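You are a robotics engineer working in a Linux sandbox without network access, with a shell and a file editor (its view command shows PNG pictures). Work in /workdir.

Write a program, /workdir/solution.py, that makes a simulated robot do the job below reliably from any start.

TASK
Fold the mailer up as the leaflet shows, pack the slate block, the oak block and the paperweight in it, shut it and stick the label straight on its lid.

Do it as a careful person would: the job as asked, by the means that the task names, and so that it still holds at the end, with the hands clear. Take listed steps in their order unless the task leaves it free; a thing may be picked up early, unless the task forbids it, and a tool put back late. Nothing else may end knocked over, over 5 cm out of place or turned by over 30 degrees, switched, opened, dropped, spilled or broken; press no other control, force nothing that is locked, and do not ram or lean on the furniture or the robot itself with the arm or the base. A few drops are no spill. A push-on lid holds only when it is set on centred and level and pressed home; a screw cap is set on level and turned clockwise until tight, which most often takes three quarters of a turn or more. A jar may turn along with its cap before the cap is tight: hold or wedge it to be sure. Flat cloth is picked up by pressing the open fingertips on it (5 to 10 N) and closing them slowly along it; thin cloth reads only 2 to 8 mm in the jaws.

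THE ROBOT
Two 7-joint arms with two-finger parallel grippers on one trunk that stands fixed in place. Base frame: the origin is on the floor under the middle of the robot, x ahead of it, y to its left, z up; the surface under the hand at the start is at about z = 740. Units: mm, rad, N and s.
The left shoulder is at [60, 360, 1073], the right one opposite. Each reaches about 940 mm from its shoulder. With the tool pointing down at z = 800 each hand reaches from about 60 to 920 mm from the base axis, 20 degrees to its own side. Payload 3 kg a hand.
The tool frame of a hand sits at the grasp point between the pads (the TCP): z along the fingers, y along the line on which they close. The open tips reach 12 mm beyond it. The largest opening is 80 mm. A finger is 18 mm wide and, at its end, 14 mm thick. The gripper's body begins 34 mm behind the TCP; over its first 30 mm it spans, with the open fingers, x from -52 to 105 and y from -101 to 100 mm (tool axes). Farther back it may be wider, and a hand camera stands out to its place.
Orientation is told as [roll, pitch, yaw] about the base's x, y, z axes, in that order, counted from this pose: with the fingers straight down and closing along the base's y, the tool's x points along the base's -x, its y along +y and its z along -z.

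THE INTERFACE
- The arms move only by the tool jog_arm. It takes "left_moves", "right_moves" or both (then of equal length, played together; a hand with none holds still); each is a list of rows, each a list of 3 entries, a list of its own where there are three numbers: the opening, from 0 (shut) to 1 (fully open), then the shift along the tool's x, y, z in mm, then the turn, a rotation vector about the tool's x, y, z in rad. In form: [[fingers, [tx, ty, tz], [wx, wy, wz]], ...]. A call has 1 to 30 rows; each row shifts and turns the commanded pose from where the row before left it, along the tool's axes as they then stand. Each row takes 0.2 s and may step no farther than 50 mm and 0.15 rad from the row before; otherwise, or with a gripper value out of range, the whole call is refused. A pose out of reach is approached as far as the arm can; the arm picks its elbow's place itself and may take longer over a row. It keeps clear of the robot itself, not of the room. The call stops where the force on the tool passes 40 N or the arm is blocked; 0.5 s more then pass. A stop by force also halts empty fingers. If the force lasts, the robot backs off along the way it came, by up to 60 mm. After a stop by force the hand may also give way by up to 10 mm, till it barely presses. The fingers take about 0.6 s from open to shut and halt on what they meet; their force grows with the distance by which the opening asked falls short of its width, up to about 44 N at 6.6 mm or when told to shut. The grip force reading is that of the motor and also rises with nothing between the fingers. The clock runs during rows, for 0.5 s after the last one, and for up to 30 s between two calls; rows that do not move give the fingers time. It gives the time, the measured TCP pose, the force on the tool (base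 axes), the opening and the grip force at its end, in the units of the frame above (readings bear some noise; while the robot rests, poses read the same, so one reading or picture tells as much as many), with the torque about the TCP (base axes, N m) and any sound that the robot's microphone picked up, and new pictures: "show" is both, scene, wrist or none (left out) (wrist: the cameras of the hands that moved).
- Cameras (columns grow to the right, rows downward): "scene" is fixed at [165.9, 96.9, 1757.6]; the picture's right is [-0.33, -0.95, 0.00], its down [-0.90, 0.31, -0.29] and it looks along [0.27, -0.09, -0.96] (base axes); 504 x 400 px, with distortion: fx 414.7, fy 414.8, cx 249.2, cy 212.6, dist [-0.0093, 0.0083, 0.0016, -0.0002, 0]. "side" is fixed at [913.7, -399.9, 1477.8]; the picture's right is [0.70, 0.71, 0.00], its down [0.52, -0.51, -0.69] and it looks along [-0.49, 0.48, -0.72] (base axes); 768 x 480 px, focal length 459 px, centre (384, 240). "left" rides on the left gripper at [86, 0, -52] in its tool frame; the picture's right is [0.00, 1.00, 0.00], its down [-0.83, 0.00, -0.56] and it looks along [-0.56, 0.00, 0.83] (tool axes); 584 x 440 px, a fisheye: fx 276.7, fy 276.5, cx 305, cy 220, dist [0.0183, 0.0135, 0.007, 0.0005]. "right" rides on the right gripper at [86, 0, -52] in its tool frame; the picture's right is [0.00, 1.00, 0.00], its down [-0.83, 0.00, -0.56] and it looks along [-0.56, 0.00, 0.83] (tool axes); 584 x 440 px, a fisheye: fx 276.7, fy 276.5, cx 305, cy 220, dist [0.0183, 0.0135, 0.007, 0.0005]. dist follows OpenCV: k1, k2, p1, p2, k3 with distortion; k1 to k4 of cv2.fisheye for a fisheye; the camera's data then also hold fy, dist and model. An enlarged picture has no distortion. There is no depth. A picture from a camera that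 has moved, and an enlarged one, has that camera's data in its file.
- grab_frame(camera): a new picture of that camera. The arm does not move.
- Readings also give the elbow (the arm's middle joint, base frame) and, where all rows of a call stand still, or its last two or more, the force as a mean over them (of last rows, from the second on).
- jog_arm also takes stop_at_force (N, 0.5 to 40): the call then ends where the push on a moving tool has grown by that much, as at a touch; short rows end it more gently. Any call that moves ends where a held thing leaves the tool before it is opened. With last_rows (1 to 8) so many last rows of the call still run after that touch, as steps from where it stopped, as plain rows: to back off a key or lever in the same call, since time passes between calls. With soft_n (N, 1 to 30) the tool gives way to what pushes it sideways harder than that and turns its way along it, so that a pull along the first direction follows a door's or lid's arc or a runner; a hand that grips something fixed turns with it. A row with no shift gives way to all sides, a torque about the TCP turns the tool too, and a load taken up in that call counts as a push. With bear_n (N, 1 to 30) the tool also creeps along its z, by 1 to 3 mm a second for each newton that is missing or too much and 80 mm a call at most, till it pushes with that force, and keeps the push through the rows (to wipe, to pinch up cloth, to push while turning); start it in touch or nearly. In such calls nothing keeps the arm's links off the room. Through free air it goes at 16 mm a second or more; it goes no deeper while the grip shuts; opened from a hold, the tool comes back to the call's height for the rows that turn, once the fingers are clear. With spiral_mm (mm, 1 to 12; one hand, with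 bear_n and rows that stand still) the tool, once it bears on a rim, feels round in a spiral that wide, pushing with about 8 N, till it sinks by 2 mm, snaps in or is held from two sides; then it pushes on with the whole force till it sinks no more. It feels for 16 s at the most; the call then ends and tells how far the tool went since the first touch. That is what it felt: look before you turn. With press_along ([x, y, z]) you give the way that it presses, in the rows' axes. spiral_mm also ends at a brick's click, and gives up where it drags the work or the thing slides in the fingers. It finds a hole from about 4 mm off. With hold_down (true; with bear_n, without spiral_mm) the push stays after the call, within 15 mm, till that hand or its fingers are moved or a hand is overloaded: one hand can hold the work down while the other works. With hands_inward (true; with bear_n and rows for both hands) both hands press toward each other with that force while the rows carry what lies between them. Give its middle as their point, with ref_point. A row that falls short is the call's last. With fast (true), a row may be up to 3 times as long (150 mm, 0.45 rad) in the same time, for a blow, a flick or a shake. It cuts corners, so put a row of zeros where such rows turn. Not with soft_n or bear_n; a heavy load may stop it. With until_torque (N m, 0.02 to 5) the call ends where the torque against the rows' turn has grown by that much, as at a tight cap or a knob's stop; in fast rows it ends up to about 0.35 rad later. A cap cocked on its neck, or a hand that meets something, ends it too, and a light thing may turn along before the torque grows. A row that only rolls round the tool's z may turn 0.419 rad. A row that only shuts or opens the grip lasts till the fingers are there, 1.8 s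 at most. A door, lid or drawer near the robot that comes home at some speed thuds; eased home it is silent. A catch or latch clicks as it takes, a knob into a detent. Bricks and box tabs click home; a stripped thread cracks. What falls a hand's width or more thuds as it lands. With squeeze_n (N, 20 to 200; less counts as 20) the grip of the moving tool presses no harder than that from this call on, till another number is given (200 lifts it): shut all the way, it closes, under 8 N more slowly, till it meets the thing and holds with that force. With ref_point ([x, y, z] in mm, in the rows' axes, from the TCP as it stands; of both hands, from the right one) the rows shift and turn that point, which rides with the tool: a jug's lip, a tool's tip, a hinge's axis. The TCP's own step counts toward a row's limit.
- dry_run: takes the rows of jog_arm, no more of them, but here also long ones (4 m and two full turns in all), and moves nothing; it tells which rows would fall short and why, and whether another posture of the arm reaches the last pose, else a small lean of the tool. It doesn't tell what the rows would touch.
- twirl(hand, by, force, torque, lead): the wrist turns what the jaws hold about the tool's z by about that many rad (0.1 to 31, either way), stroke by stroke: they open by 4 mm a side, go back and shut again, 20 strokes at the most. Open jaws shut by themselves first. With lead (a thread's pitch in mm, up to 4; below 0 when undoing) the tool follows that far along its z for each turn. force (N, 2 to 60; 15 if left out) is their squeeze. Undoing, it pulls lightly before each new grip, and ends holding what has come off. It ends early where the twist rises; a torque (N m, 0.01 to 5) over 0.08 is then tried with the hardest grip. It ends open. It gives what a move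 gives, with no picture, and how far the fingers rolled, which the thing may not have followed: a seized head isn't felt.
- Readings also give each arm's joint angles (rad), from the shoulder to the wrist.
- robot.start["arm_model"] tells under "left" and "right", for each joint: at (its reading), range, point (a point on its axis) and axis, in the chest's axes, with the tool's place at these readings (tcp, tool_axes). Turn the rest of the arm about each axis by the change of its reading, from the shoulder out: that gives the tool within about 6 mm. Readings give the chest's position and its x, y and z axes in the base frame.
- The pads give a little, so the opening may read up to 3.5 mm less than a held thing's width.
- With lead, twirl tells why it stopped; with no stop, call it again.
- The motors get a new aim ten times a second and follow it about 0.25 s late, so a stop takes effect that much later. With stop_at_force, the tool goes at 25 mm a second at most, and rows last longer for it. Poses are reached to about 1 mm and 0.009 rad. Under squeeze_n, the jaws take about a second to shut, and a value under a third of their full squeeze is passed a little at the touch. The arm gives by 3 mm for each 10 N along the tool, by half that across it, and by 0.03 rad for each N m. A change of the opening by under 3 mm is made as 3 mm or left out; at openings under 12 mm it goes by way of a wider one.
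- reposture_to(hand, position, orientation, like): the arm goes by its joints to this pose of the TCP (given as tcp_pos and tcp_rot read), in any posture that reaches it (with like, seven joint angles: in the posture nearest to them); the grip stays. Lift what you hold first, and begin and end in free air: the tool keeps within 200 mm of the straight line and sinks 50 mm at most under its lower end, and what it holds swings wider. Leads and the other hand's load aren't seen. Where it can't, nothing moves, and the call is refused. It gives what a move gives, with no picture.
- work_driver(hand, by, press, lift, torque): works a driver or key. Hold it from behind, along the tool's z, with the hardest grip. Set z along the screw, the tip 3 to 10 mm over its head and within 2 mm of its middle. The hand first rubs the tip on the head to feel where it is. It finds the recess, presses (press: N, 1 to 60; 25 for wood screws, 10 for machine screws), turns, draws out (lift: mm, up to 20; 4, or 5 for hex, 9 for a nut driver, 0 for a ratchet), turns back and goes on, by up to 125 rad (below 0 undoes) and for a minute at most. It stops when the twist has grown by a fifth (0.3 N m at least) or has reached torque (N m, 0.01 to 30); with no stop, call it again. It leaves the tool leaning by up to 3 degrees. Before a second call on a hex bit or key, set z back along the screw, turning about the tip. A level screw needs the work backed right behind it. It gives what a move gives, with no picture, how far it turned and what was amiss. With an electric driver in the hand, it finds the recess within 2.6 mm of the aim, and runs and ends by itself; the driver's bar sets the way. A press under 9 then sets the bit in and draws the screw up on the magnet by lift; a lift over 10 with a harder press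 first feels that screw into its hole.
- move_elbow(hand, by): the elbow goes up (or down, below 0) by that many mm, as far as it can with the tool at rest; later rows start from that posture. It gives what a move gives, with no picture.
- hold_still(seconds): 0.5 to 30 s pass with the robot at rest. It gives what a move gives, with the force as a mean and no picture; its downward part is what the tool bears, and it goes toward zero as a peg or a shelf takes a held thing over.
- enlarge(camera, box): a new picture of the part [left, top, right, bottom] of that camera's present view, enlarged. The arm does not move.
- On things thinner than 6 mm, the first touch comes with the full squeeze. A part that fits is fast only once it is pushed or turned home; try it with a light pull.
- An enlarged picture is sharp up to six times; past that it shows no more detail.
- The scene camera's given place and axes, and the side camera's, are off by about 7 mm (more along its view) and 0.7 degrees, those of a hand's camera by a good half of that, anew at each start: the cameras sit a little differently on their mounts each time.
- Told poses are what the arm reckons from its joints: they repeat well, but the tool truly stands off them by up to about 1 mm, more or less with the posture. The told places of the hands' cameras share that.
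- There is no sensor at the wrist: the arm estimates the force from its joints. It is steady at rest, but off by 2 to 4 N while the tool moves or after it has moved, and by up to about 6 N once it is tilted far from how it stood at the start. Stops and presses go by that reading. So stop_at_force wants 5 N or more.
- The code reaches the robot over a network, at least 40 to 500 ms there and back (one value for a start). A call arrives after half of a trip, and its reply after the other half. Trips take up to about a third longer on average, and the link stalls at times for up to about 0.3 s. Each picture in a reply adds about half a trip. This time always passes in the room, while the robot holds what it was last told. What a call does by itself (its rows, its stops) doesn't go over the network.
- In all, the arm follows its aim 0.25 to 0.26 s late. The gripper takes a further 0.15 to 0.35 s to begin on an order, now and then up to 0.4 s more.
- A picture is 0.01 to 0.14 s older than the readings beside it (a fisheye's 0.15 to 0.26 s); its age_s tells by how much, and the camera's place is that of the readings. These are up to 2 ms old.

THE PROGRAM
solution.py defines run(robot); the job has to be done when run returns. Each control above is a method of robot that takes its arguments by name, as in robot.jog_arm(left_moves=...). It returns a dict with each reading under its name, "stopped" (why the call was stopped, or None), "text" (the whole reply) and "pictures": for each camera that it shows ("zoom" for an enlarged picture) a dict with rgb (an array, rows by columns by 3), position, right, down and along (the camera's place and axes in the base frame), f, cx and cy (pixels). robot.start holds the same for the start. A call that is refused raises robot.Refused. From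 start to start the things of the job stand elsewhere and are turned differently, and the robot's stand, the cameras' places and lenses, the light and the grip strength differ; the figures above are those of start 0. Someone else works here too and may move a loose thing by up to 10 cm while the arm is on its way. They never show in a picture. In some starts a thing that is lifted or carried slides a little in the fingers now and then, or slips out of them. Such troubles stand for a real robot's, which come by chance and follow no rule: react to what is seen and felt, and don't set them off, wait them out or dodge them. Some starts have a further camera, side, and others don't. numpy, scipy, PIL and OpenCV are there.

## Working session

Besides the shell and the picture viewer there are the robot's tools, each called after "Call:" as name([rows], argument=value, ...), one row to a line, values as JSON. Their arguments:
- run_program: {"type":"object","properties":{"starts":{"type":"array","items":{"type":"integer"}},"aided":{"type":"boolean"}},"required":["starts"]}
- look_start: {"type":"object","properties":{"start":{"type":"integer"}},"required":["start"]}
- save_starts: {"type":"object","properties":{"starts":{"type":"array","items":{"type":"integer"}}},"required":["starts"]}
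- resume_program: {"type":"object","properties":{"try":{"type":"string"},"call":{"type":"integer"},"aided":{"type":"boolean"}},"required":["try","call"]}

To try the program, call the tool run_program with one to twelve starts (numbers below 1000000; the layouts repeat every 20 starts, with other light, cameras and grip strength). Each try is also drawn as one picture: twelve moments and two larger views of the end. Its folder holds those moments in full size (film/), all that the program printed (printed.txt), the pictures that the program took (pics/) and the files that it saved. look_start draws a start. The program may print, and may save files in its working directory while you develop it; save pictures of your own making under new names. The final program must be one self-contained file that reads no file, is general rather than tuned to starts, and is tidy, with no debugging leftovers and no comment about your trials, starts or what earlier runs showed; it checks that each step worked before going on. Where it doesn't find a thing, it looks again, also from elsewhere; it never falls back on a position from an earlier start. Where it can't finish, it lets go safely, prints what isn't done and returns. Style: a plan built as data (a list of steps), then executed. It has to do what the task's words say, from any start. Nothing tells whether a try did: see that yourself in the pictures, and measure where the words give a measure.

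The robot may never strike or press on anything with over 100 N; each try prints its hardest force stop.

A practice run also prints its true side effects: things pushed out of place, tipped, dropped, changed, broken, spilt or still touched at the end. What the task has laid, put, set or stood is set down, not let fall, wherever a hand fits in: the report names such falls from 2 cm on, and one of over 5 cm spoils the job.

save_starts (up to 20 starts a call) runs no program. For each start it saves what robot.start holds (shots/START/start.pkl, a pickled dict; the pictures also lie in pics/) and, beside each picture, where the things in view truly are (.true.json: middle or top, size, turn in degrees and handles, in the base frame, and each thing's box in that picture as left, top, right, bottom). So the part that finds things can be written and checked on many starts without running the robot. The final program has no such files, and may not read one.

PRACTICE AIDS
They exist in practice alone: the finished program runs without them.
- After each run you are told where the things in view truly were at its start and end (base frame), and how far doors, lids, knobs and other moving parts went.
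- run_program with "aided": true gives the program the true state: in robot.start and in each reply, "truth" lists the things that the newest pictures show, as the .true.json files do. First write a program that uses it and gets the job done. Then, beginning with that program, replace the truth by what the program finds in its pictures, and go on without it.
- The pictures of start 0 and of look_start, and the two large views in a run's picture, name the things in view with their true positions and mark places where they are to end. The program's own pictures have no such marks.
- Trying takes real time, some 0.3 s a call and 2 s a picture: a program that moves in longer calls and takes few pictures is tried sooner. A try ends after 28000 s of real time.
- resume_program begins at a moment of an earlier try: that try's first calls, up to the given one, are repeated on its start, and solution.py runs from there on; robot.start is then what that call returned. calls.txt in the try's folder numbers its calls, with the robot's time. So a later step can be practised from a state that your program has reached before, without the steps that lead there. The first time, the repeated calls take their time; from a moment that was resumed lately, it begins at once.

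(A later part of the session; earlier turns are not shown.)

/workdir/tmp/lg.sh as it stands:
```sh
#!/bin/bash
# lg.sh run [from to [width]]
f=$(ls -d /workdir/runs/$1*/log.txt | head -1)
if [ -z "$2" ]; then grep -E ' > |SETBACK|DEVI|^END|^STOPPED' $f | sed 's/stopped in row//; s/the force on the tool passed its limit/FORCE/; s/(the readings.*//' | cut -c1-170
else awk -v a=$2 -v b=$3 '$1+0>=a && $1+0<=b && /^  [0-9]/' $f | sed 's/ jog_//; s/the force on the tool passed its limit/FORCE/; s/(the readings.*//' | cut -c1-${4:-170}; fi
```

Call:
run_program(starts=[1,2,3,5], aided=true)

```text
start 1: the program ran to its end; ended at 1306 s after 700 calls; force stops 0; side effects: none; picture: runs/085_start1/film.png
truly, at the start (base frame, mm): mailer middle [612.0, 166.0, 741.0], turned 177.0 degrees; slate block middle [634.0, -288.0, 748.0], turned 50.0 degrees; mailer inside top [612.0, 162.0, 743.0], turned 177.0 degrees; oak block middle [725.0, -261.0, 748.0], turned -24.0 degrees; paperweight middle [569.0, -191.0, 749.0], turned 28.0 degrees; label middle [641.0, 435.0, 815.0], turned -90.0 degrees; mailer right front ear middle [504.0, 255.0, 741.0], turned to -0.0 degrees (shut 90.0, open 0.0); mailer front wall middle [616.0, 250.0, 741.0], turned to 0.0 degrees (shut 90.0, open 0.0); label feeder middle [681.0, 435.0, 777.0], turned -90.0 degrees; mailer tuck flap middle [599.0, -82.0, 741.0], turned to -0.0 degrees (shut 90.0, open 0.0); mailer right outer wall middle [485.0, 172.0, 741.0], turned to -0.0 degrees (shut 90.0, open 0.0); mailer right wall top middle [448.0, 174.0, 741.0], turned to -0.0 degrees (shut 90.0, open 0.0); mailer right inner wall middle [413.0, 176.0, 741.0], turned to -0.0 degrees (shut 90.0, open 0.0); silver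 polish tin lid middle [655.0, -500.0, 879.0], turned -90.0 degrees; silver polish tin middle [655.0, -500.0, 870.0], turned -90.0 degrees; mailer left front ear middle [729.0, 244.0, 741.0], turned to -0.0 degrees (shut 90.0, open 0.0)
truly, at the end (base frame, mm): mailer middle [479.0, -27.0, 741.0], turned -87.0 degrees; slate block middle [471.0, 24.0, 751.0], turned 3.0 degrees; mailer inside top [483.0, -27.0, 743.0], turned -87.0 degrees; oak block middle [474.0, -15.0, 751.0], turned -177.0 degrees; paperweight middle [476.0, -63.0, 752.0], turned 2.0 degrees; label middle [480.0, -41.0, 808.0], turned -87.0 degrees; polishing cloth middle [485.0, -504.0, 861.0], its own corners [[386.0, -397.0, 861.0], [375.0, -591.0, 861.0], [572.0, -604.0, 862.0], [583.0, -410.0, 862.0]], 100% lying open; mailer right wall top middle [483.0, -117.0, 808.0], turned to 93.8 degrees (shut 90.0, open 0.0); mailer right front ear middle [454.0, -119.0, 774.0], turned to 89.5 degrees (shut 90.0, open 0.0); mailer right outer wall middle [483.0, -121.0, 775.0], turned to 89.6 degrees (shut 90.0, open 0.0); mailer right lid wing middle [485.0, -110.0, 782.0], turned to 88.1 degrees (shut 90.0, open 0.0); mailer right inner wall middle [483.0, -114.0, 775.0], turned to 86.6 degrees (shut 90.0, open 0.0); mailer right back ear middle [511.0, -116.0, 773.0], turned to 89.5 degrees (shut 90.0, open 0.0); silver polish tin lid middle [655.0, -500.0, 879.0], turned -90.0 degrees; silver polish tin middle [655.0, -500.0, 870.0], turned -90.0 degrees; mailer left wall top middle [475.0, 63.0, 808.0], turned to 93.1 degrees (shut 90.0, open 0.0)
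truly, parts that move: mailer right front ear turns from 90 (shut) to 0 (open) degrees: -0 at the start, -10.9 to 156.8 on the way, 89.5 at the end; mailer front wall turns from 90 (shut) to 0 (open) degrees: 0 at the start, 0 to 140.3 on the way, 89.2 at the end; mailer tuck flap turns from 90 (shut) to 0 (open) degrees: -0 at the start, -0 to 112.9 on the way, 88.1 at the end; mailer right outer wall turns from 90 (shut) to 0 (open) degrees: -0 at the start, -0 to 90.6 on the way, 89.6 at the end; mailer right wall top turns from 90 (shut) to 0 (open) degrees: -0 at the start, -0 to 95.1 on the way, 93.8 at the end; mailer right inner wall turns from 90 (shut) to 0 (open) degrees: -0 at the start, -0 to 110.1 on the way, 86.6 at the end; mailer left front ear turns from 90 (shut) to 0 (open) degrees: -0 at the start, -10.9 to 160.3 on the way, 89.5 at the end; mailer right back ear turns from 90 (shut) to 0 (open) degrees: 0 at the start, -1.2 to 145.6 on the way, 89.5 at the end

start 2: the program ran to its end; ended at 1249 s after 651 calls; force stops 0; side effects: none; picture: runs/085_start2/film.png
truly, at the start (base frame, mm): mailer middle [471.0, 0.0, 741.0], turned -68.0 degrees; slate block middle [669.0, -121.0, 748.0], turned -83.0 degrees; mailer inside top [475.0, 2.0, 743.0], turned -68.0 degrees; oak block middle [579.0, -265.0, 748.0], turned 3.0 degrees; paperweight middle [421.0, -274.0, 749.0], turned -80.0 degrees; label middle [689.0, 335.0, 815.0], turned -80.0 degrees; silver polish tin lid middle [655.0, -500.0, 879.0], turned -90.0 degrees; silver polish tin middle [655.0, -500.0, 870.0], turned -90.0 degrees; lamp plug middle [790.0, -460.0, 932.0], turned 0.0 degrees; polishing cloth middle [485.0, -504.0, 861.0], its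 own corners [[386.0, -397.0, 861.0], [375.0, -591.0, 861.0], [572.0, -604.0, 862.0], [583.0, -410.0, 862.0]], 100% lying open; mailer right inner wall middle [547.0, -185.0, 741.0], turned to -0.0 degrees (shut 90.0, open 0.0); mailer right wall top middle [533.0, -152.0, 741.0], turned to -0.0 degrees (shut 90.0, open 0.0); label feeder middle [729.0, 342.0, 777.0], turned -80.0 degrees; mailer right outer wall middle [519.0, -117.0, 741.0], turned to -0.0 degrees (shut 90.0, open 0.0); mailer left lid wing middle [586.0, 162.0, 741.0], turned to 0.0 degrees (shut 90.0, open 0.0); mailer right back ear middle [591.0, -73.0, 741.0], turned to 0.0 degrees (shut 90.0, open 0.0)
truly, at the end (base frame, mm): mailer middle [535.0, 62.0, 741.0], turned -88.0 degrees; slate block middle [525.0, 114.0, 751.0], turned -177.0 degrees; mailer inside top [539.0, 63.0, 743.0], turned -88.0 degrees; oak block middle [528.0, 75.0, 751.0], turned 4.0 degrees; paperweight middle [531.0, 26.0, 752.0], turned 4.0 degrees; label middle [540.0, 49.0, 808.0], turned -88.0 degrees; polishing cloth middle [485.0, -504.0, 861.0], its own corners [[386.0, -397.0, 861.0], [375.0, -591.0, 861.0], [572.0, -604.0, 862.0], [583.0, -410.0, 862.0]], 100% lying open; mailer left wall top middle [531.0, 153.0, 808.0], turned to 93.4 degrees (shut 90.0, open 0.0); mailer left front ear middle [502.0, 151.0, 774.0], turned to 89.5 degrees (shut 90.0, open 0.0); mailer left outer wall middle [531.0, 156.0, 775.0], turned to 89.6 degrees (shut 90.0, open 0.0); mailer left lid wing middle [533.0, 145.0, 782.0], turned to 88.8 degrees (shut 90.0, open 0.0); mailer left inner wall middle [531.0, 149.0, 775.0], turned to 86.3 degrees (shut 90.0, open 0.0); silver polish tin lid middle [655.0, -500.0, 879.0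], turned -90.0 degrees; mailer left back ear middle [559.0, 154.0, 773.0], turned to 89.5 degrees (shut 90.0, open 0.0); silver polish tin middle [655.0, -500.0, 870.0], turned -90.0 degrees; mailer lid middle [535.0, 62.0, 806.0], turned to 91.5 degrees (shut 90.0, open 0.0)
truly, parts that move: mailer right inner wall turns from 90 (shut) to 0 (open) degrees: -0 at the start, -0 to 112.8 on the way, 87.7 at the end; mailer right wall top turns from 90 (shut) to 0 (open) degrees: -0 at the start, -0 to 95 on the way, 92.6 at the end; mailer right outer wall turns from 90 (shut) to 0 (open) degrees: -0 at the start, -0 to 90.5 on the way, 89.6 at the end; mailer left lid wing turns from 90 (shut) to 0 (open) degrees: 0 at the start, -8.2 to 89.8 on the way, 88.8 at the end; mailer right back ear turns from 90 (shut) to 0 (open) degrees: 0 at the start, -1.2 to 145 on the way, 89.5 at the end; mailer right front ear turns from 90 (shut) to 0 (open) degrees: -0 at the start, -10 to 158.6 on the way, 89.5 at the end; mailer left inner wall turns from 90 (shut) to 0 (open) degrees: -0 at the start, -0 to 109.6 on the way, 86.3 at the end; mailer left wall top turns from 90 (shut) to 0 (open) degrees: -0 at the start, -0.6 to 98.9 on the way, 93.4 at the end

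start 3: the program ran to its end; ended at 685 s after 344 calls; force stops 0; side effects: none; picture: runs/085_start3/film.png
truly, at the start (base frame, mm): mailer middle [644.0, 215.0, 741.0], turned -35.0 degrees; slate block middle [705.0, -178.0, 748.0], turned -93.0 degrees; mailer inside top [646.0, 218.0, 743.0], turned -35.0 degrees; oak block middle [508.0, 22.0, 748.0], turned 2.0 degrees; paperweight middle [458.0, -54.0, 749.0], turned 125.0 degrees; label middle [565.0, 516.0, 815.0], turned -92.0 degrees; mailer left inner wall middle [480.0, 329.0, 741.0], turned to -0.0 degrees (shut 90.0, open 0.0); mailer left wall top middle [510.0, 309.0, 741.0], turned to -0.0 degrees (shut 90.0, open 0.0); mailer left outer wall middle [540.0, 288.0, 741.0], turned to -0.0 degrees (shut 90.0, open 0.0); mailer left front ear middle [504.0, 211.0, 741.0], turned to -0.0 degrees (shut 90.0, open 0.0); mailer left back ear middle [599.0, 348.0, 741.0], turned to 0.0 degrees (shut 90.0, open 0.0); label feeder middle [605.0, 515.0, 777.0], turned -92.0 degrees; mailer left lid wing middle [653.0, 414.0, 741.0], turned to 0.0 degrees (shut 90.0, open 0.0); mailer front wall middle [596.0, 146.0, 741.0], turned to 0.0 degrees (shut 90.0, open 0.0); mailer back wall middle [693.0, 285.0, 741.0], turned to -0.0 degrees (shut 90.0, open 0.0); mailer lid middle [740.0, 353.0, 741.0], turned to -0.0 degrees (shut 90.0, open 0.0)
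truly, at the end (base frame, mm): mailer middle [521.0, 102.0, 741.0], turned -90.0 degrees; slate block middle [705.0, -178.0, 748.0], turned -93.0 degrees; mailer inside top [525.0, 102.0, 743.0], turned -90.0 degrees; oak block middle [630.0, -115.0, 748.0], turned 0.0 degrees; paperweight middle [780.0, -116.0, 749.0], turned 0.0 degrees; label middle [565.0, 516.0, 815.0], turned -92.0 degrees; mailer tuck flap middle [578.0, 103.0, 938.0], turned to 0.6 degrees (shut 90.0, open 0.0); mailer right lid wing middle [576.0, -4.0, 858.0], turned to 0.1 degrees (shut 90.0, open 0.0); mailer right wall top middle [521.0, 12.0, 809.0], turned to 88.4 degrees (shut 90.0, open 0.0); mailer lid middle [576.0, 103.0, 858.0], turned to 0.2 degrees (shut 90.0, open 0.0); mailer left lid wing middle [575.0, 209.0, 858.0], turned to 0.1 degrees (shut 90.0, open 0.0); mailer right front ear middle [492.0, 12.0, 774.0], turned to 89.4 degrees (shut 90.0, open 0.0); mailer right inner wall middle [521.0, 16.0, 776.0], turned to 91.0 degrees (shut 90.0, open 0.0); mailer right outer wall middle [521.0, 9.0, 775.0], turned to 89.6 degrees (shut 90.0, open 0.0); mailer right back ear middle [551.0, 12.0, 774.0], turned to 89.4 degrees (shut 90.0, open 0.0); mailer front wall middle [469.0, 102.0, 775.0], turned to 89.1 degrees (shut 90.0, open 0.0)
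truly, parts that move: mailer left inner wall turns from 90 (shut) to 0 (open) degrees: -0 at the start, -0 to -0 on the way, -0 at the end; mailer left wall top turns from 90 (shut) to 0 (open) degrees: -0 at the start, -0 to -0 on the way, -0 at the end; mailer left outer wall turns from 90 (shut) to 0 (open) degrees: -0 at the start, -0 to 0.4 on the way, 0 at the end; mailer left front ear turns from 90 (shut) to 0 (open) degrees: -0 at the start, -6.6 to 160.1 on the way, 134 at the end; mailer left back ear turns from 90 (shut) to 0 (open) degrees: 0 at the start, -1.2 to 161.5 on the way, 96.2 at the end; mailer left lid wing turns from 90 (shut) to 0 (open) degrees: 0 at the start, 0 to 0.1 on the way, 0.1 at the end; mailer front wall turns from 90 (shut) to 0 (open) degrees: 0 at the start, 0 to 138.2 on the way, 89.1 at the end; mailer back wall turns from 90 (shut) to 0 (open) degrees: -0 at the start, -0.2 to 88.4 on the way, 88.1 at the end
Stopped: stopped (left hand): the arm was blocked (forearm on something outside); the commanded pose is now the measured one. Not done: fold the left ears in, raise the left side, roll the left side in, pack the slate block, pack the oak block, pack the paperweight, crease the tuck, crease the lid, crease the left wing, crease the right wing, put the wings in, shut the lid, lay the label on, press the label down

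start 5: the program ran to its end; ended at 1416 s after 665 calls; force stops 0; side effects: none; picture: runs/085_start5/film.png
truly, at the start (base frame, mm): mailer middle [543.0, 164.0, 741.0], turned -99.0 degrees; slate block middle [696.0, -118.0, 748.0], turned -97.0 degrees; mailer inside top [547.0, 163.0, 743.0], turned -99.0 degrees; oak block middle [619.0, -36.0, 748.0], turned -175.0 degrees; paperweight middle [474.0, -141.0, 749.0], turned 60.0 degrees; label middle [720.0, 420.0, 815.0], turned -122.0 degrees; silver polish tin lid middle [655.0, -450.0, 879.0], turned -90.0 degrees; silver polish tin middle [655.0, -450.0, 870.0], turned -90.0 degrees; mailer left front ear middle [479.0, 289.0, 741.0], turned to -0.0 degrees (shut 90.0, open 0.0); mailer left outer wall middle [564.0, 289.0, 741.0], turned to -0.0 degrees (shut 90.0, open 0.0); lamp plug middle [790.0, -410.0, 932.0], turned 0.0 degrees; mailer left wall top middle [570.0, 326.0, 741.0], turned to -0.0 degrees (shut 90.0, open 0.0); mailer right inner wall middle [510.0, -33.0, 741.0], turned to -0.0 degrees (shut 90.0, open 0.0); polishing cloth middle [485.0, -454.0, 861.0], its own corners [[386.0, -347.0, 861.0], [375.0, -541.0, 861.0], [572.0, -554.0, 862.0], [583.0, -360.0, 862.0]], 100% lying open; mailer left inner wall middle [576.0, 361.0, 741.0], turned to -0.0 degrees (shut 90.0, open 0.0); mailer front wall middle [459.0, 178.0, 741.0], turned to 0.0 degrees (shut 90.0, open 0.0)
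truly, at the end (base frame, mm): mailer middle [490.0, 126.0, 741.0], turned -83.0 degrees; slate block middle [477.0, 175.0, 751.0], turned -172.0 degrees; mailer inside top [494.0, 127.0, 743.0], turned -83.0 degrees; oak block middle [482.0, 136.0, 751.0], turned -172.0 degrees; paperweight middle [488.0, 89.0, 752.0], turned 7.0 degrees; label middle [494.0, 111.0, 808.0], turned -83.0 degrees; polishing cloth middle [485.0, -454.0, 861.0], its own corners [[386.0, -347.0, 861.0], [375.0, -541.0, 861.0], [572.0, -554.0, 862.0], [583.0, -360.0, 862.0]], 100% lying open; mailer left wall top middle [479.0, 216.0, 808.0], turned to 92.6 degrees (shut 90.0, open 0.0); mailer left lid wing middle [481.0, 208.0, 782.0], turned to 89.0 degrees (shut 90.0, open 0.0); mailer left outer wall middle [478.0, 219.0, 775.0], turned to 89.6 degrees (shut 90.0, open 0.0); mailer left front ear middle [450.0, 212.0, 774.0], turned to 89.4 degrees (shut 90.0, open 0.0); mailer left inner wall middle [479.0, 212.0, 776.0], turned to 86.8 degrees (shut 90.0, open 0.0); mailer left back ear middle [506.0, 219.0, 773.0], turned to 89.5 degrees (shut 90.0, open 0.0); mailer lid middle [490.0, 127.0, 806.0], turned to 91.5 degrees (shut 90.0, open 0.0); silver polish tin lid middle [655.0, -450.0, 879.0], turned -90.0 degrees; silver polish tin middle [655.0, -450.0, 870.0], turned -90.0 degrees
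truly, parts that move: mailer left front ear turns from 90 (shut) to 0 (open) degrees: -0 at the start, -10.2 to 160.7 on the way, 89.4 at the end; mailer left outer wall turns from 90 (shut) to 0 (open) degrees: -0 at the start, -1.1 to 90.5 on the way, 89.6 at the end; mailer left wall top turns from 90 (shut) to 0 (open) degrees: -0 at the start, -0.7 to 99 on the way, 92.6 at the end; mailer right inner wall turns from 90 (shut) to 0 (open) degrees: -0 at the start, -0 to 111.1 on the way, 89.1 at the end; mailer left inner wall turns from 90 (shut) to 0 (open) degrees: -0 at the start, -0 to 109 on the way, 86.8 at the end; mailer front wall turns from 90 (shut) to 0 (open) degrees: 0 at the start, 0 to 139.9 on the way, 89.2 at the end; mailer right wall top turns from 90 (shut) to 0 (open) degrees: -0 at the start, -0 to 95 on the way, 91.3 at the end; mailer right outer wall turns from 90 (shut) to 0 (open) degrees: -0 at the start, -0 to 90.8 on the way, 89.6 at the end
```

```bash
cd /workdir; for s in 1 2 3 5; do echo == $s; tmp/lg.sh 085_start$s; done
```

```text
== 1
21 t=26 (612,166,177) [] > loosen the front wall  1,r,l,0 m=25 (2r 1s)
49 t=90 (612,165,177) [F=8] > raise the front wall  -1,r,l,0,1 m=25 (4r 1s)
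78 t=145 (612,163,176) [F=82] > move the oak block aside ['(785,-245,0)'] r,180,140.0 m=23 (21r 4s)
99 t=182 (612,164,176) [F=82] > move the paperweight aside ['(560,-220,0)'] r,0,140.0 m=25 (5r 3s)
120 t=214 (612,163,176) [F=82] > slide the mailer (460,-5,-90) 1,l m=23 (4r 2s)
135 t=243 (460,-5,-90) [F=82] > raise the back wall  1,l,r m=20 (1r 1s)
180 t=326 (455,-5,-91) [F=82 B=78 L=3] > move the paperweight aside ['(685,-195,0)'] r,270,140.0 m=23 (36r 10s)
199 t=364 (455,-5,-91) [F=82 B=78 L=3] > slide the mailer (475,70,-78) 1,l m=25 (19r 7s)
213 t=392 (475,70,-78) [F=82 B=77] > fold the right ears in  1,l,r m=25 (3r 1s)
250 t=462 (475,70,-78) [F=82 B=62 rFe=87 rBe=87] > raise the right side  1,l,r m=21 (2r 1s)
271 t=501 (475,70,-78) [F=82 B=64 rFe=87 rBe=87 rO=37] > roll the right side in  1,l,r m=25 (1r 0s)
307 t=564 (474,69,-78) [F=89 B=89 rI=90] > fold the left ears in  -1,r,l m=25 (3r 1s)
345 t=634 (475,69,-78) [F=89 B=89 rI=90 lFe=87 lBe=87] > raise the left side  -1,r,l m=25 (2r 1s)
367 t=676 (476,68,-78) ERR[1.9, 1.0],-0.4 [F=89 B=89 rI=90 lFe=87 lBe=87 lO=37] > roll the left side in  -1,r,l m=21 (1r 0s)
402 t=741 (477,68,-78) [F=89 B=89 rI=90 lI=90] > slide the mailer (490,-30,-90) 1,l m=25 (642r 61s)
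416 t=790 (490,-29,-90) [F=89 B=89 rI=90 lI=90] > pack the slate block  r,180,140.0 m=6 (28r 4s)
437 t=829 (489,-29,-90) [F=89 B=89 rI=90 lI=90] > pack the oak block  r,180,300.0 m=14 (12r 3s)
459 t=873 (489,-29,-90) [F=89 B=89 rI=90 lI=90] > pack the paperweight  r,180,300.0 m=15 (17r 3s)
481 t=914 (489,-30,-90) [F=89 B=89 rI=90 lI=90] > crease the tuck  1,r,l m=25 (8r 2s)
509 t=970 (490,-30,-90) [F=89 B=89 K=42 rI=90 lI=90] > crease the lid  1,l m=25 (7r 2s)
527 t=1010 (492,-30,-90) [F=89 B=89 L=36 K=41 rI=90 lI=90] > crease the left wing  -1,r,l m=20 (1r 0s)
552 t=1052 (489,-29,-90) [F=89 B=89 L=25 K=44 rI=90 lI=90 lLw=42] > crease the right wing  1,l,r m=25 (1r 0s)
575 t=1095 (490,-29,-90) [F=89 B=89 L=25 K=44 rI=90 rLw=40 lI=90 lLw=42] > put the wings in  1,l,r m=23 (1r 0s)
589 t=1123 (485,-30,-91) [F=89 B=89 L=41 K=43 rI=90 rLw=88 lI=90 lLw=88] > shut the lid  -1,r,l m=25 (1r 0s)
627 t=1186 (480,-27,-87) [F=89 B=89 L=91 K=90 rI=90 rLw=88 lI=90 lLw=88] > lay the label on  -1,r,l,25,25 m=14 (1r 0s)
665 t=1256 (479,-27,-87) [F=89 B=89 L=91 K=90 rI=90 rLw=88 lI=90 lLw=88] > press the label down  l,-90 m=25 (1r 0s)
== 2
23 t=30 (471,0,-67) [] > loosen the front wall  1,l,r,0 m=25 (1r 0s)
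51 t=95 (470,1,-67) [F=13] > raise the front wall  1,l,r,0,1 m=25 (1r 0s)
79 t=150 (472,1,-67) [F=82] > raise the back wall  1,l,r m=19 (2r 1s)
124 t=237 (465,0,-67) [F=82 B=79 K=3] > move the oak block aside ['(685,-245,0)'] r,90,140.0 m=25 (23r 8s)
   SETBACK call 133 step 8M: the jaws lost what they held
143 t=276 (465,1,-67) [F=82 B=79 K=3] > move the oak block aside ['(685,-245,0)'] r,90,300.0 m=25 (30r 7s)
165 t=321 (465,1,-67) [F=82 B=79 K=3] > slide the mailer (475,70,-78) 1,l m=25 (19r 7s)
179 t=349 (476,72,-77) [F=82 B=77 L=3] > fold the right ears in  1,l,r m=25 (3r 1s)
216 t=420 (476,73,-77) [F=82 B=65 rFe=87 rBe=87] > raise the right side  1,l,r m=22 (2r 1s)
237 t=458 (476,73,-77) [F=82 B=65 rFe=87 rBe=87 rO=37] > roll the right side in  1,l,r m=25 (1r 0s)
272 t=522 (475,71,-76) [F=89 B=89 K=3 rI=90] > fold the left ears in  -1,r,l m=25 (3r 1s)
310 t=593 (475,72,-75) [F=89 B=89 K=4 rI=90 lFe=87 lBe=87] > raise the left side  -1,r,l m=25 (2r 1s)
331 t=632 (475,72,-75) [F=89 B=89 K=3 rI=90 lFe=87 lBe=87 lO=38] > roll the left side in  -1,r,l m=16 (1r 0s)
360 t=686 (474,72,-74) [F=89 B=89 K=3 rI=90 lI=90] > slide the mailer (550,60,-90) -1,r m=25 (767r 53s)
374 t=737 (551,61,-90) [F=89 B=89 rI=90 lI=90] > pack the slate block  r,180,300.0 m=16 (101r 6s)
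395 t=781 (550,62,-90) [F=89 B=89 rI=90 lI=90] > pack the oak block  r,180,140.0 m=13 (26r 4s)
417 t=824 (550,62,-90) [F=89 B=89 rI=90 lI=90] > pack the paperweight  r,0,300.0 m=15 (17r 3s)
440 t=870 (550,61,-89) [F=89 B=89 rI=90 lI=90] > crease the tuck  1,r,l m=25 (8r 2s)
466 t=920 (550,61,-89) [F=89 B=89 K=48 rI=90 lI=90] > crease the lid  1,l m=25 (7r 2s)
483 t=953 (553,60,-89) [F=89 B=89 L=36 K=41 rI=90 lI=90] > crease the left wing  -1,r,l m=25 (1r 0s)
506 t=993 (552,59,-89) [F=89 B=89 L=25 K=45 rI=90 lI=90 lLw=40] > crease the right wing  1,l,r m=25 (1r 0s)
528 t=1034 (551,60,-88) [F=89 B=89 L=24 K=46 rI=90 rLw=40 lI=90 lLw=40] > put the wings in  1,l,r m=25 (1r 0s)
542 t=1062 (546,60,-88) [F=89 B=89 L=40 K=44 rI=90 rLw=88 lI=90 lLw=88] > shut the lid  -1,r,l m=25 (1r 0s)
580 t=1128 (537,61,-87) [F=89 B=89 L=91 K=90 rI=90 rLw=88 lI=90 lLw=88] > lay the label on  1,r,l,0,45 m=14 (1r 0s)
618 t=1201 (535,62,-87) [F=89 B=89 L=91 K=90 rI=90 rLw=88 lI=90 lLw=88] > press the label down  l,-90 m=25 (1r 0s)
== 3
20 t=26 (644,215,-35) [] > loosen the front wall  -1,l,r,0 m=22 (12r 2s)
46 t=88 (643,215,-35) [F=14] > raise the front wall  1,l,r,0,-1 m=25 (5r 1s)
72 t=143 (645,217,-33) [F=82] > move the oak block aside ['(630,-115,0)'] r,0,140.0 m=25 (6r 3s)
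91 t=177 (645,217,-33) [F=82] > move the paperweight aside ['(780,-115,0)'] r,180,140.0 m=25 (6r 3s)
111 t=213 (645,217,-33) [F=82] > slide the mailer (460,125,-90) 1,l m=25 (4r 2s)
127 t=240 (460,124,-90) [F=82] > raise the back wall  -1,r,l m=20 (2r 1s)
172 t=328 (457,123,-90) [F=82 B=78 L=3] > slide the mailer (505,200,-78) 1,l m=25 (28r 10s)
186 t=359 (504,200,-78) [F=82 B=77 L=3] > fold the right ears in  1,l,r m=24 (24r 7s)
224 t=439 (504,200,-78) [F=82 B=62 L=3 rFe=87 rBe=87] > raise the right side  1,l,r m=10 (2r 1s)
247 t=482 (503,200,-78) [F=82 B=64 rFe=87 rBe=87 rO=36] > roll the right side in  1,l,r m=25 (1r 0s)
297 t=573 (505,200,-77) ERR[1.3, 3.6],0.8 [F=89 B=89 rI=90] > slide the mailer (520,100,-90) -1,r m=25 (84r 21s)
311 t=617 (521,101,-90) [F=89 B=89 rI=90] > fold the left ears in  -1,r,l m=25 (3r 1s)
   DEVIATES 340 reposture_to left from [-2.19, 0.56, 2.16, 2.56, 0.2, 1.0, 0.12] model [-2.4, 0.78, 2.43, 2.71, -0.3, 0.94, -0.86] real [-2.27, 0.72, 2.28, 2.65, -0.15, 0
   SETBACK call 340 step 26R: stopped (left hand): the arm was blocked; the commanded pose is now the measured one
   SETBACK call 344 step 1R: stopped (left hand): the arm was blocked (forearm on something outside); the commanded pose is now the measured one
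== 5
20 t=30 (542,164,-99) [] > loosen the front wall  1,l,r,0 m=25 (1r 0s)
47 t=98 (542,164,-99) [F=12] > raise the front wall  1,l,r,0,1 m=25 (1r 0s)
74 t=159 (542,163,-99) [F=82] > raise the back wall  1,l,r m=14 (2r 0s)
120 t=260 (539,165,-99) [F=82 B=79 L=7] > move the oak block aside ['(605,-190,0)'] r,270,140.0 m=21 (31r 6s)
138 t=297 (539,165,-99) [F=82 B=79 L=7] > move the paperweight aside ['(405,-190,0)'] r,180,140.0 m=25 (16r 5s)
159 t=339 (539,164,-99) [F=82 B=79 L=6] > slide the mailer (505,125,-90) 1,l m=25 (14r 5s)
173 t=368 (507,125,-90) [F=82 B=79 L=4] > fold the right ears in  1,l,r m=25 (3r 1s)
211 t=449 (508,126,-90) [F=82 B=65 rFe=87 rBe=87] > raise the right side  1,l,r m=17 (2r 1s)
233 t=496 (509,125,-90) [F=82 B=66 K=3 rFe=87 rBe=87 rO=41] > roll the right side in  1,l,r m=22 (1r 0s)
278 t=586 (507,125,-89) [F=89 B=89 rI=90] > fold the left ears in  -1,r,l m=25 (3r 1s)
315 t=665 (508,125,-89) [F=89 B=89 rI=90 lFe=87 lBe=87] > raise the left side  -1,r,l m=25 (2r 1s)
336 t=708 (509,125,-89) [F=89 B=89 rI=90 lFe=87 lBe=87 lO=38] > roll the left side in  -1,r,l m=24 (1r 0s)
366 t=766 (509,125,-89) [F=89 B=89 L=3 rI=90 lI=90] > pack the slate block  r,0,140.0 m=11 (333r 36s)
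   SETBACK call 374 step 6C: the right jaws shut to 0 mm
384 t=830 (509,125,-89) [F=89 B=89 L=3 rI=90 lI=90] > pack the slate block  r,180,300.0 m=11 (35r 6s)
405 t=881 (509,126,-88) [F=89 B=89 L=3 rI=90 lI=90] > pack the oak block  r,180,140.0 m=9 (26r 5s)
427 t=930 (509,126,-89) [F=89 B=89 L=3 rI=90 lI=90] > pack the paperweight  r,180,140.0 m=10 (17r 3s)
449 t=975 (509,126,-89) [F=89 B=89 L=3 rI=90 lI=90] > crease the tuck  1,r,l m=25 (8r 2s)
475 t=1031 (510,126,-88) [F=89 B=89 K=48 rI=90 lI=90] > crease the lid  1,l m=25 (7r 2s)
493 t=1073 (512,126,-89) [F=89 B=89 L=34 K=43 rI=90 lI=90] > crease the left wing  -1,r,l m=25 (1r 0s)
516 t=1123 (506,125,-89) [F=89 B=89 L=24 K=45 rI=90 lI=90 lLw=40] > crease the right wing  1,l,r m=25 (1r 0s)
540 t=1171 (506,125,-88) [F=89 B=89 L=25 K=45 rI=90 rLw=39 lI=90 lLw=40] > put the wings in  1,l,r m=25 (1r 0s)
555 t=1207 (500,125,-87) [F=89 B=89 L=40 K=44 rI=90 rLw=88 lI=90 lLw=88] > shut the lid  -1,r,l m=25 (1r 0s)
593 t=1277 (490,126,-82) [F=89 B=89 L=91 K=90 rI=90 rLw=88 lI=90 lLw=88] > lay the label on  1,r,l,0,45 m=14 (1r 0s)
   DEVIATES 607 reposture_to left from [0.45, 0.06, -0.12, 2.42, -0.63, 0.51, -1.78] model [0.85, -0.03, -0.28, 2.56, -1.64, 0.49, -2.51] real [0.54, -0.03, 0.04, 2.56, -
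631 t=1358 (490,126,-82) [F=89 B=89 L=91 K=90 rI=90 rLw=88 lI=90 lLw=88] > press the label down  l,-90 m=25 (1r 0s)
```

View /workdir/runs/085_start1/film.png

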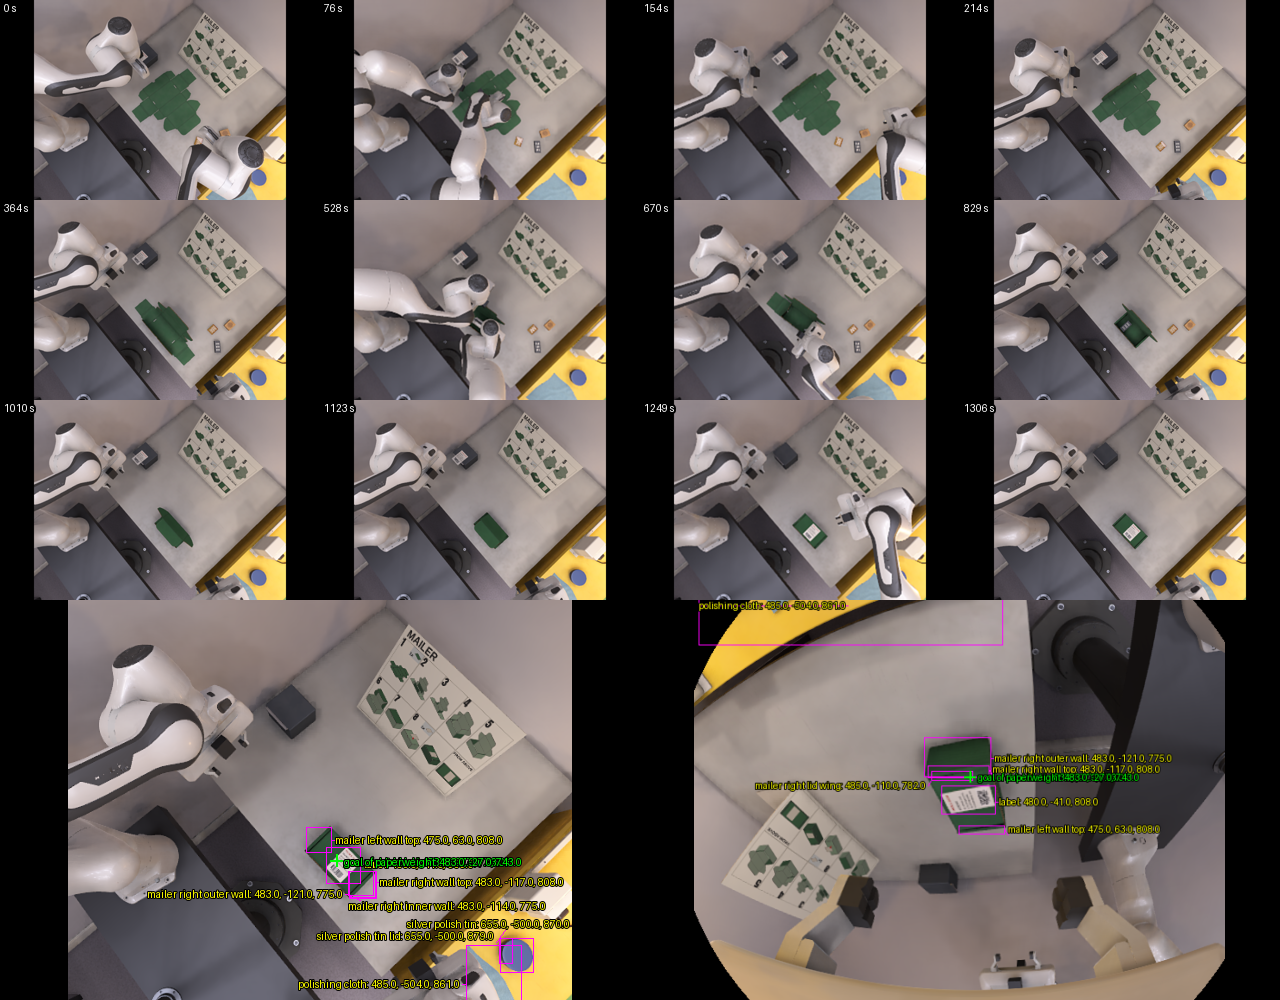

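```bash
cd /workdir && ls -la --time-style=full-iso runs/085_start*/log.txt runs/085_start*/w2?.pkl | awk '{print $7,$9}'; grep -n -A12 ' > fold the left ears' runs/085_start3/log.txt | cut -c1-200 | head -5; tmp/lg.sh 085_start3 336 344 330; grep DEVI runs/085_start3/log.txt; tail -12 runs/085_start3/calls.txt | cut -c1-330; ls runs/085_start3 runs/085_start3/film
```

```text
23:32:30.378067852 runs/085_start1/log.txt
22:44:32.868944814 runs/085_start1/w21.pkl
23:27:20.286067852 runs/085_start2/log.txt
22:44:36.036440994 runs/085_start2/w23.pkl
22:50:44.314067852 runs/085_start3/log.txt
22:44:27.610575196 runs/085_start3/w20.pkl
22:57:42.066067852 runs/085_start5/log.txt
22:44:33.745838139 runs/085_start5/w20.pkl
295:311 t=617 (521,101,-90) [F=89 B=89 rI=90] > fold the left ears in  -1,r,l m=25 (3r 1s)
296-  312 1R repo t=621 [rI=90 F=89] m[520, 102, 741],-90,0 l[0,0,1]w80 r[-3,-1,1]w80
297-  313 1R jog_ t=624 [rI=90 F=89 B=88] m[520, 102, 741],-90,0 l[1,0,2]w80 r[-1,-1,1]w50@[74.8,-66.9,95.4]
298-  314 2M jog_ t=626 [F=89 rI=90 B=88] m[520, 102, 741],-90,0 l[0,1,2]w80 r[1,-1,1]w50@[53.9,-51.1,50.4]
299-  315 3M jog_ t=627 [F=89 rI=90 B=88] m[521, 102, 742],-90,0 l[0,1,2]w80 r[1,-1,1]w3@[54.1,-52.2,50.2]
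  336 23M t=670 [F=89 rI=91] m[521, 102, 741],-90,0 l[-1,2,2]w20 r[-1,-1,2]w50@[54.1,-52.2,49.9]
  337 24M t=672 [rI=91 F=89 lBe=96] m[521, 102, 741],-90,0 l[0,2,1]w20 r[-1,-1,2]w50@[76.7,-68.3,100.4]
  338 26R t=674 [rI=91 F=89 B=88] m[521, 102, 741],-90,0 l[-1,1,0]w20@[-183.6,-1.0,300.6] r[0,-2,1]w50
  339 26R repo t=676 [rI=91 F=89 B=88] m[521, 102, 741],-90,0 l[0,2,1]w20 r[0,-2,2]w50
  340 26R repo t=677 [rI=91 F=89 B=88] m[521, 102, 741],-90,0 l[0,1,1]w20 r[-1,-1,2]w50 NOTE the left forearm leant on something, up to 14 N / stopped (left hand): the arm was blocked; the commanded pose is now the measured one
  341 26R t=678 [rI=91 F=89 B=88] m[521, 102, 741],-90,0 l[0,1,1]w20 r[-1,-2,2]w58@[77.2,-68.1,100.1] NOTE the left forearm leant on something, up to 18 N
  342 26R t=680 [rI=91 F=89 B=88] m[521, 102, 741],-90,0 l[0,0,1]w20 r[0,-2,3]w58@[102.4,-69.5,154.0] NOTE the left forearm leant on something, up to 23 N
  343 26R t=682 [rI=91 F=89] m[521, 102, 741],-90,0 l[0,0,1]w20 r[-2,-1,3]w58@[102.9,-69.3,300.3] NOTE the left forearm leant on something, up to 18 N
  344 1R repo t=684 [rI=91 F=89] m[521, 102, 741],-90,0 l[0,0,2]w20 r[-2,-2,2]w58 NOTE the left forearm leant on something, up to 71 N / hardest press of base, trunk or arm so far: 68 N / stopped (left hand): the arm was blocked (forearm on something outside); the commanded pose is now 
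   DEVIATES 340 reposture_to left from [-2.19, 0.56, 2.16, 2.56, 0.2, 1.0, 0.12] model [-2.4, 0.78, 2.43, 2.71, -0.3, 0.94, -0.86] real [-2.27, 0.72, 2.28, 2.65, -0.15, 0.97, -0.43]
333 664.7 s hold_still
334 666.1 s jog_arm
335 668.7 s jog_arm
336 670.4 s jog_arm
337 671.8 s jog_arm
338 673.5 s jog_arm
339 675.6 s reposture_to
340 677.3 s reposture_to
341 678.3 s jog_arm
342 680.1 s jog_arm
343 682.0 s jog_arm
344 684.5 s reposture_to
runs/085_start3:
calls.txt
film
film.png
log.txt
looks.pkl
pics
printed.txt
solution.py
w111.pkl
w127.pkl
w172.pkl
w186.pkl
w20.pkl
w224.pkl
w247.pkl
w297.pkl
w311.pkl
w46.pkl
w72.pkl
w91.pkl

runs/085_start3/film:
00_0s.png
01_26s.png
02_75s.png
03_105s.png
04_143s.png
05_199s.png
06_285s.png
07_380s.png
08_482s.png
09_564s.png
10_617s.png
11_685s.png
```

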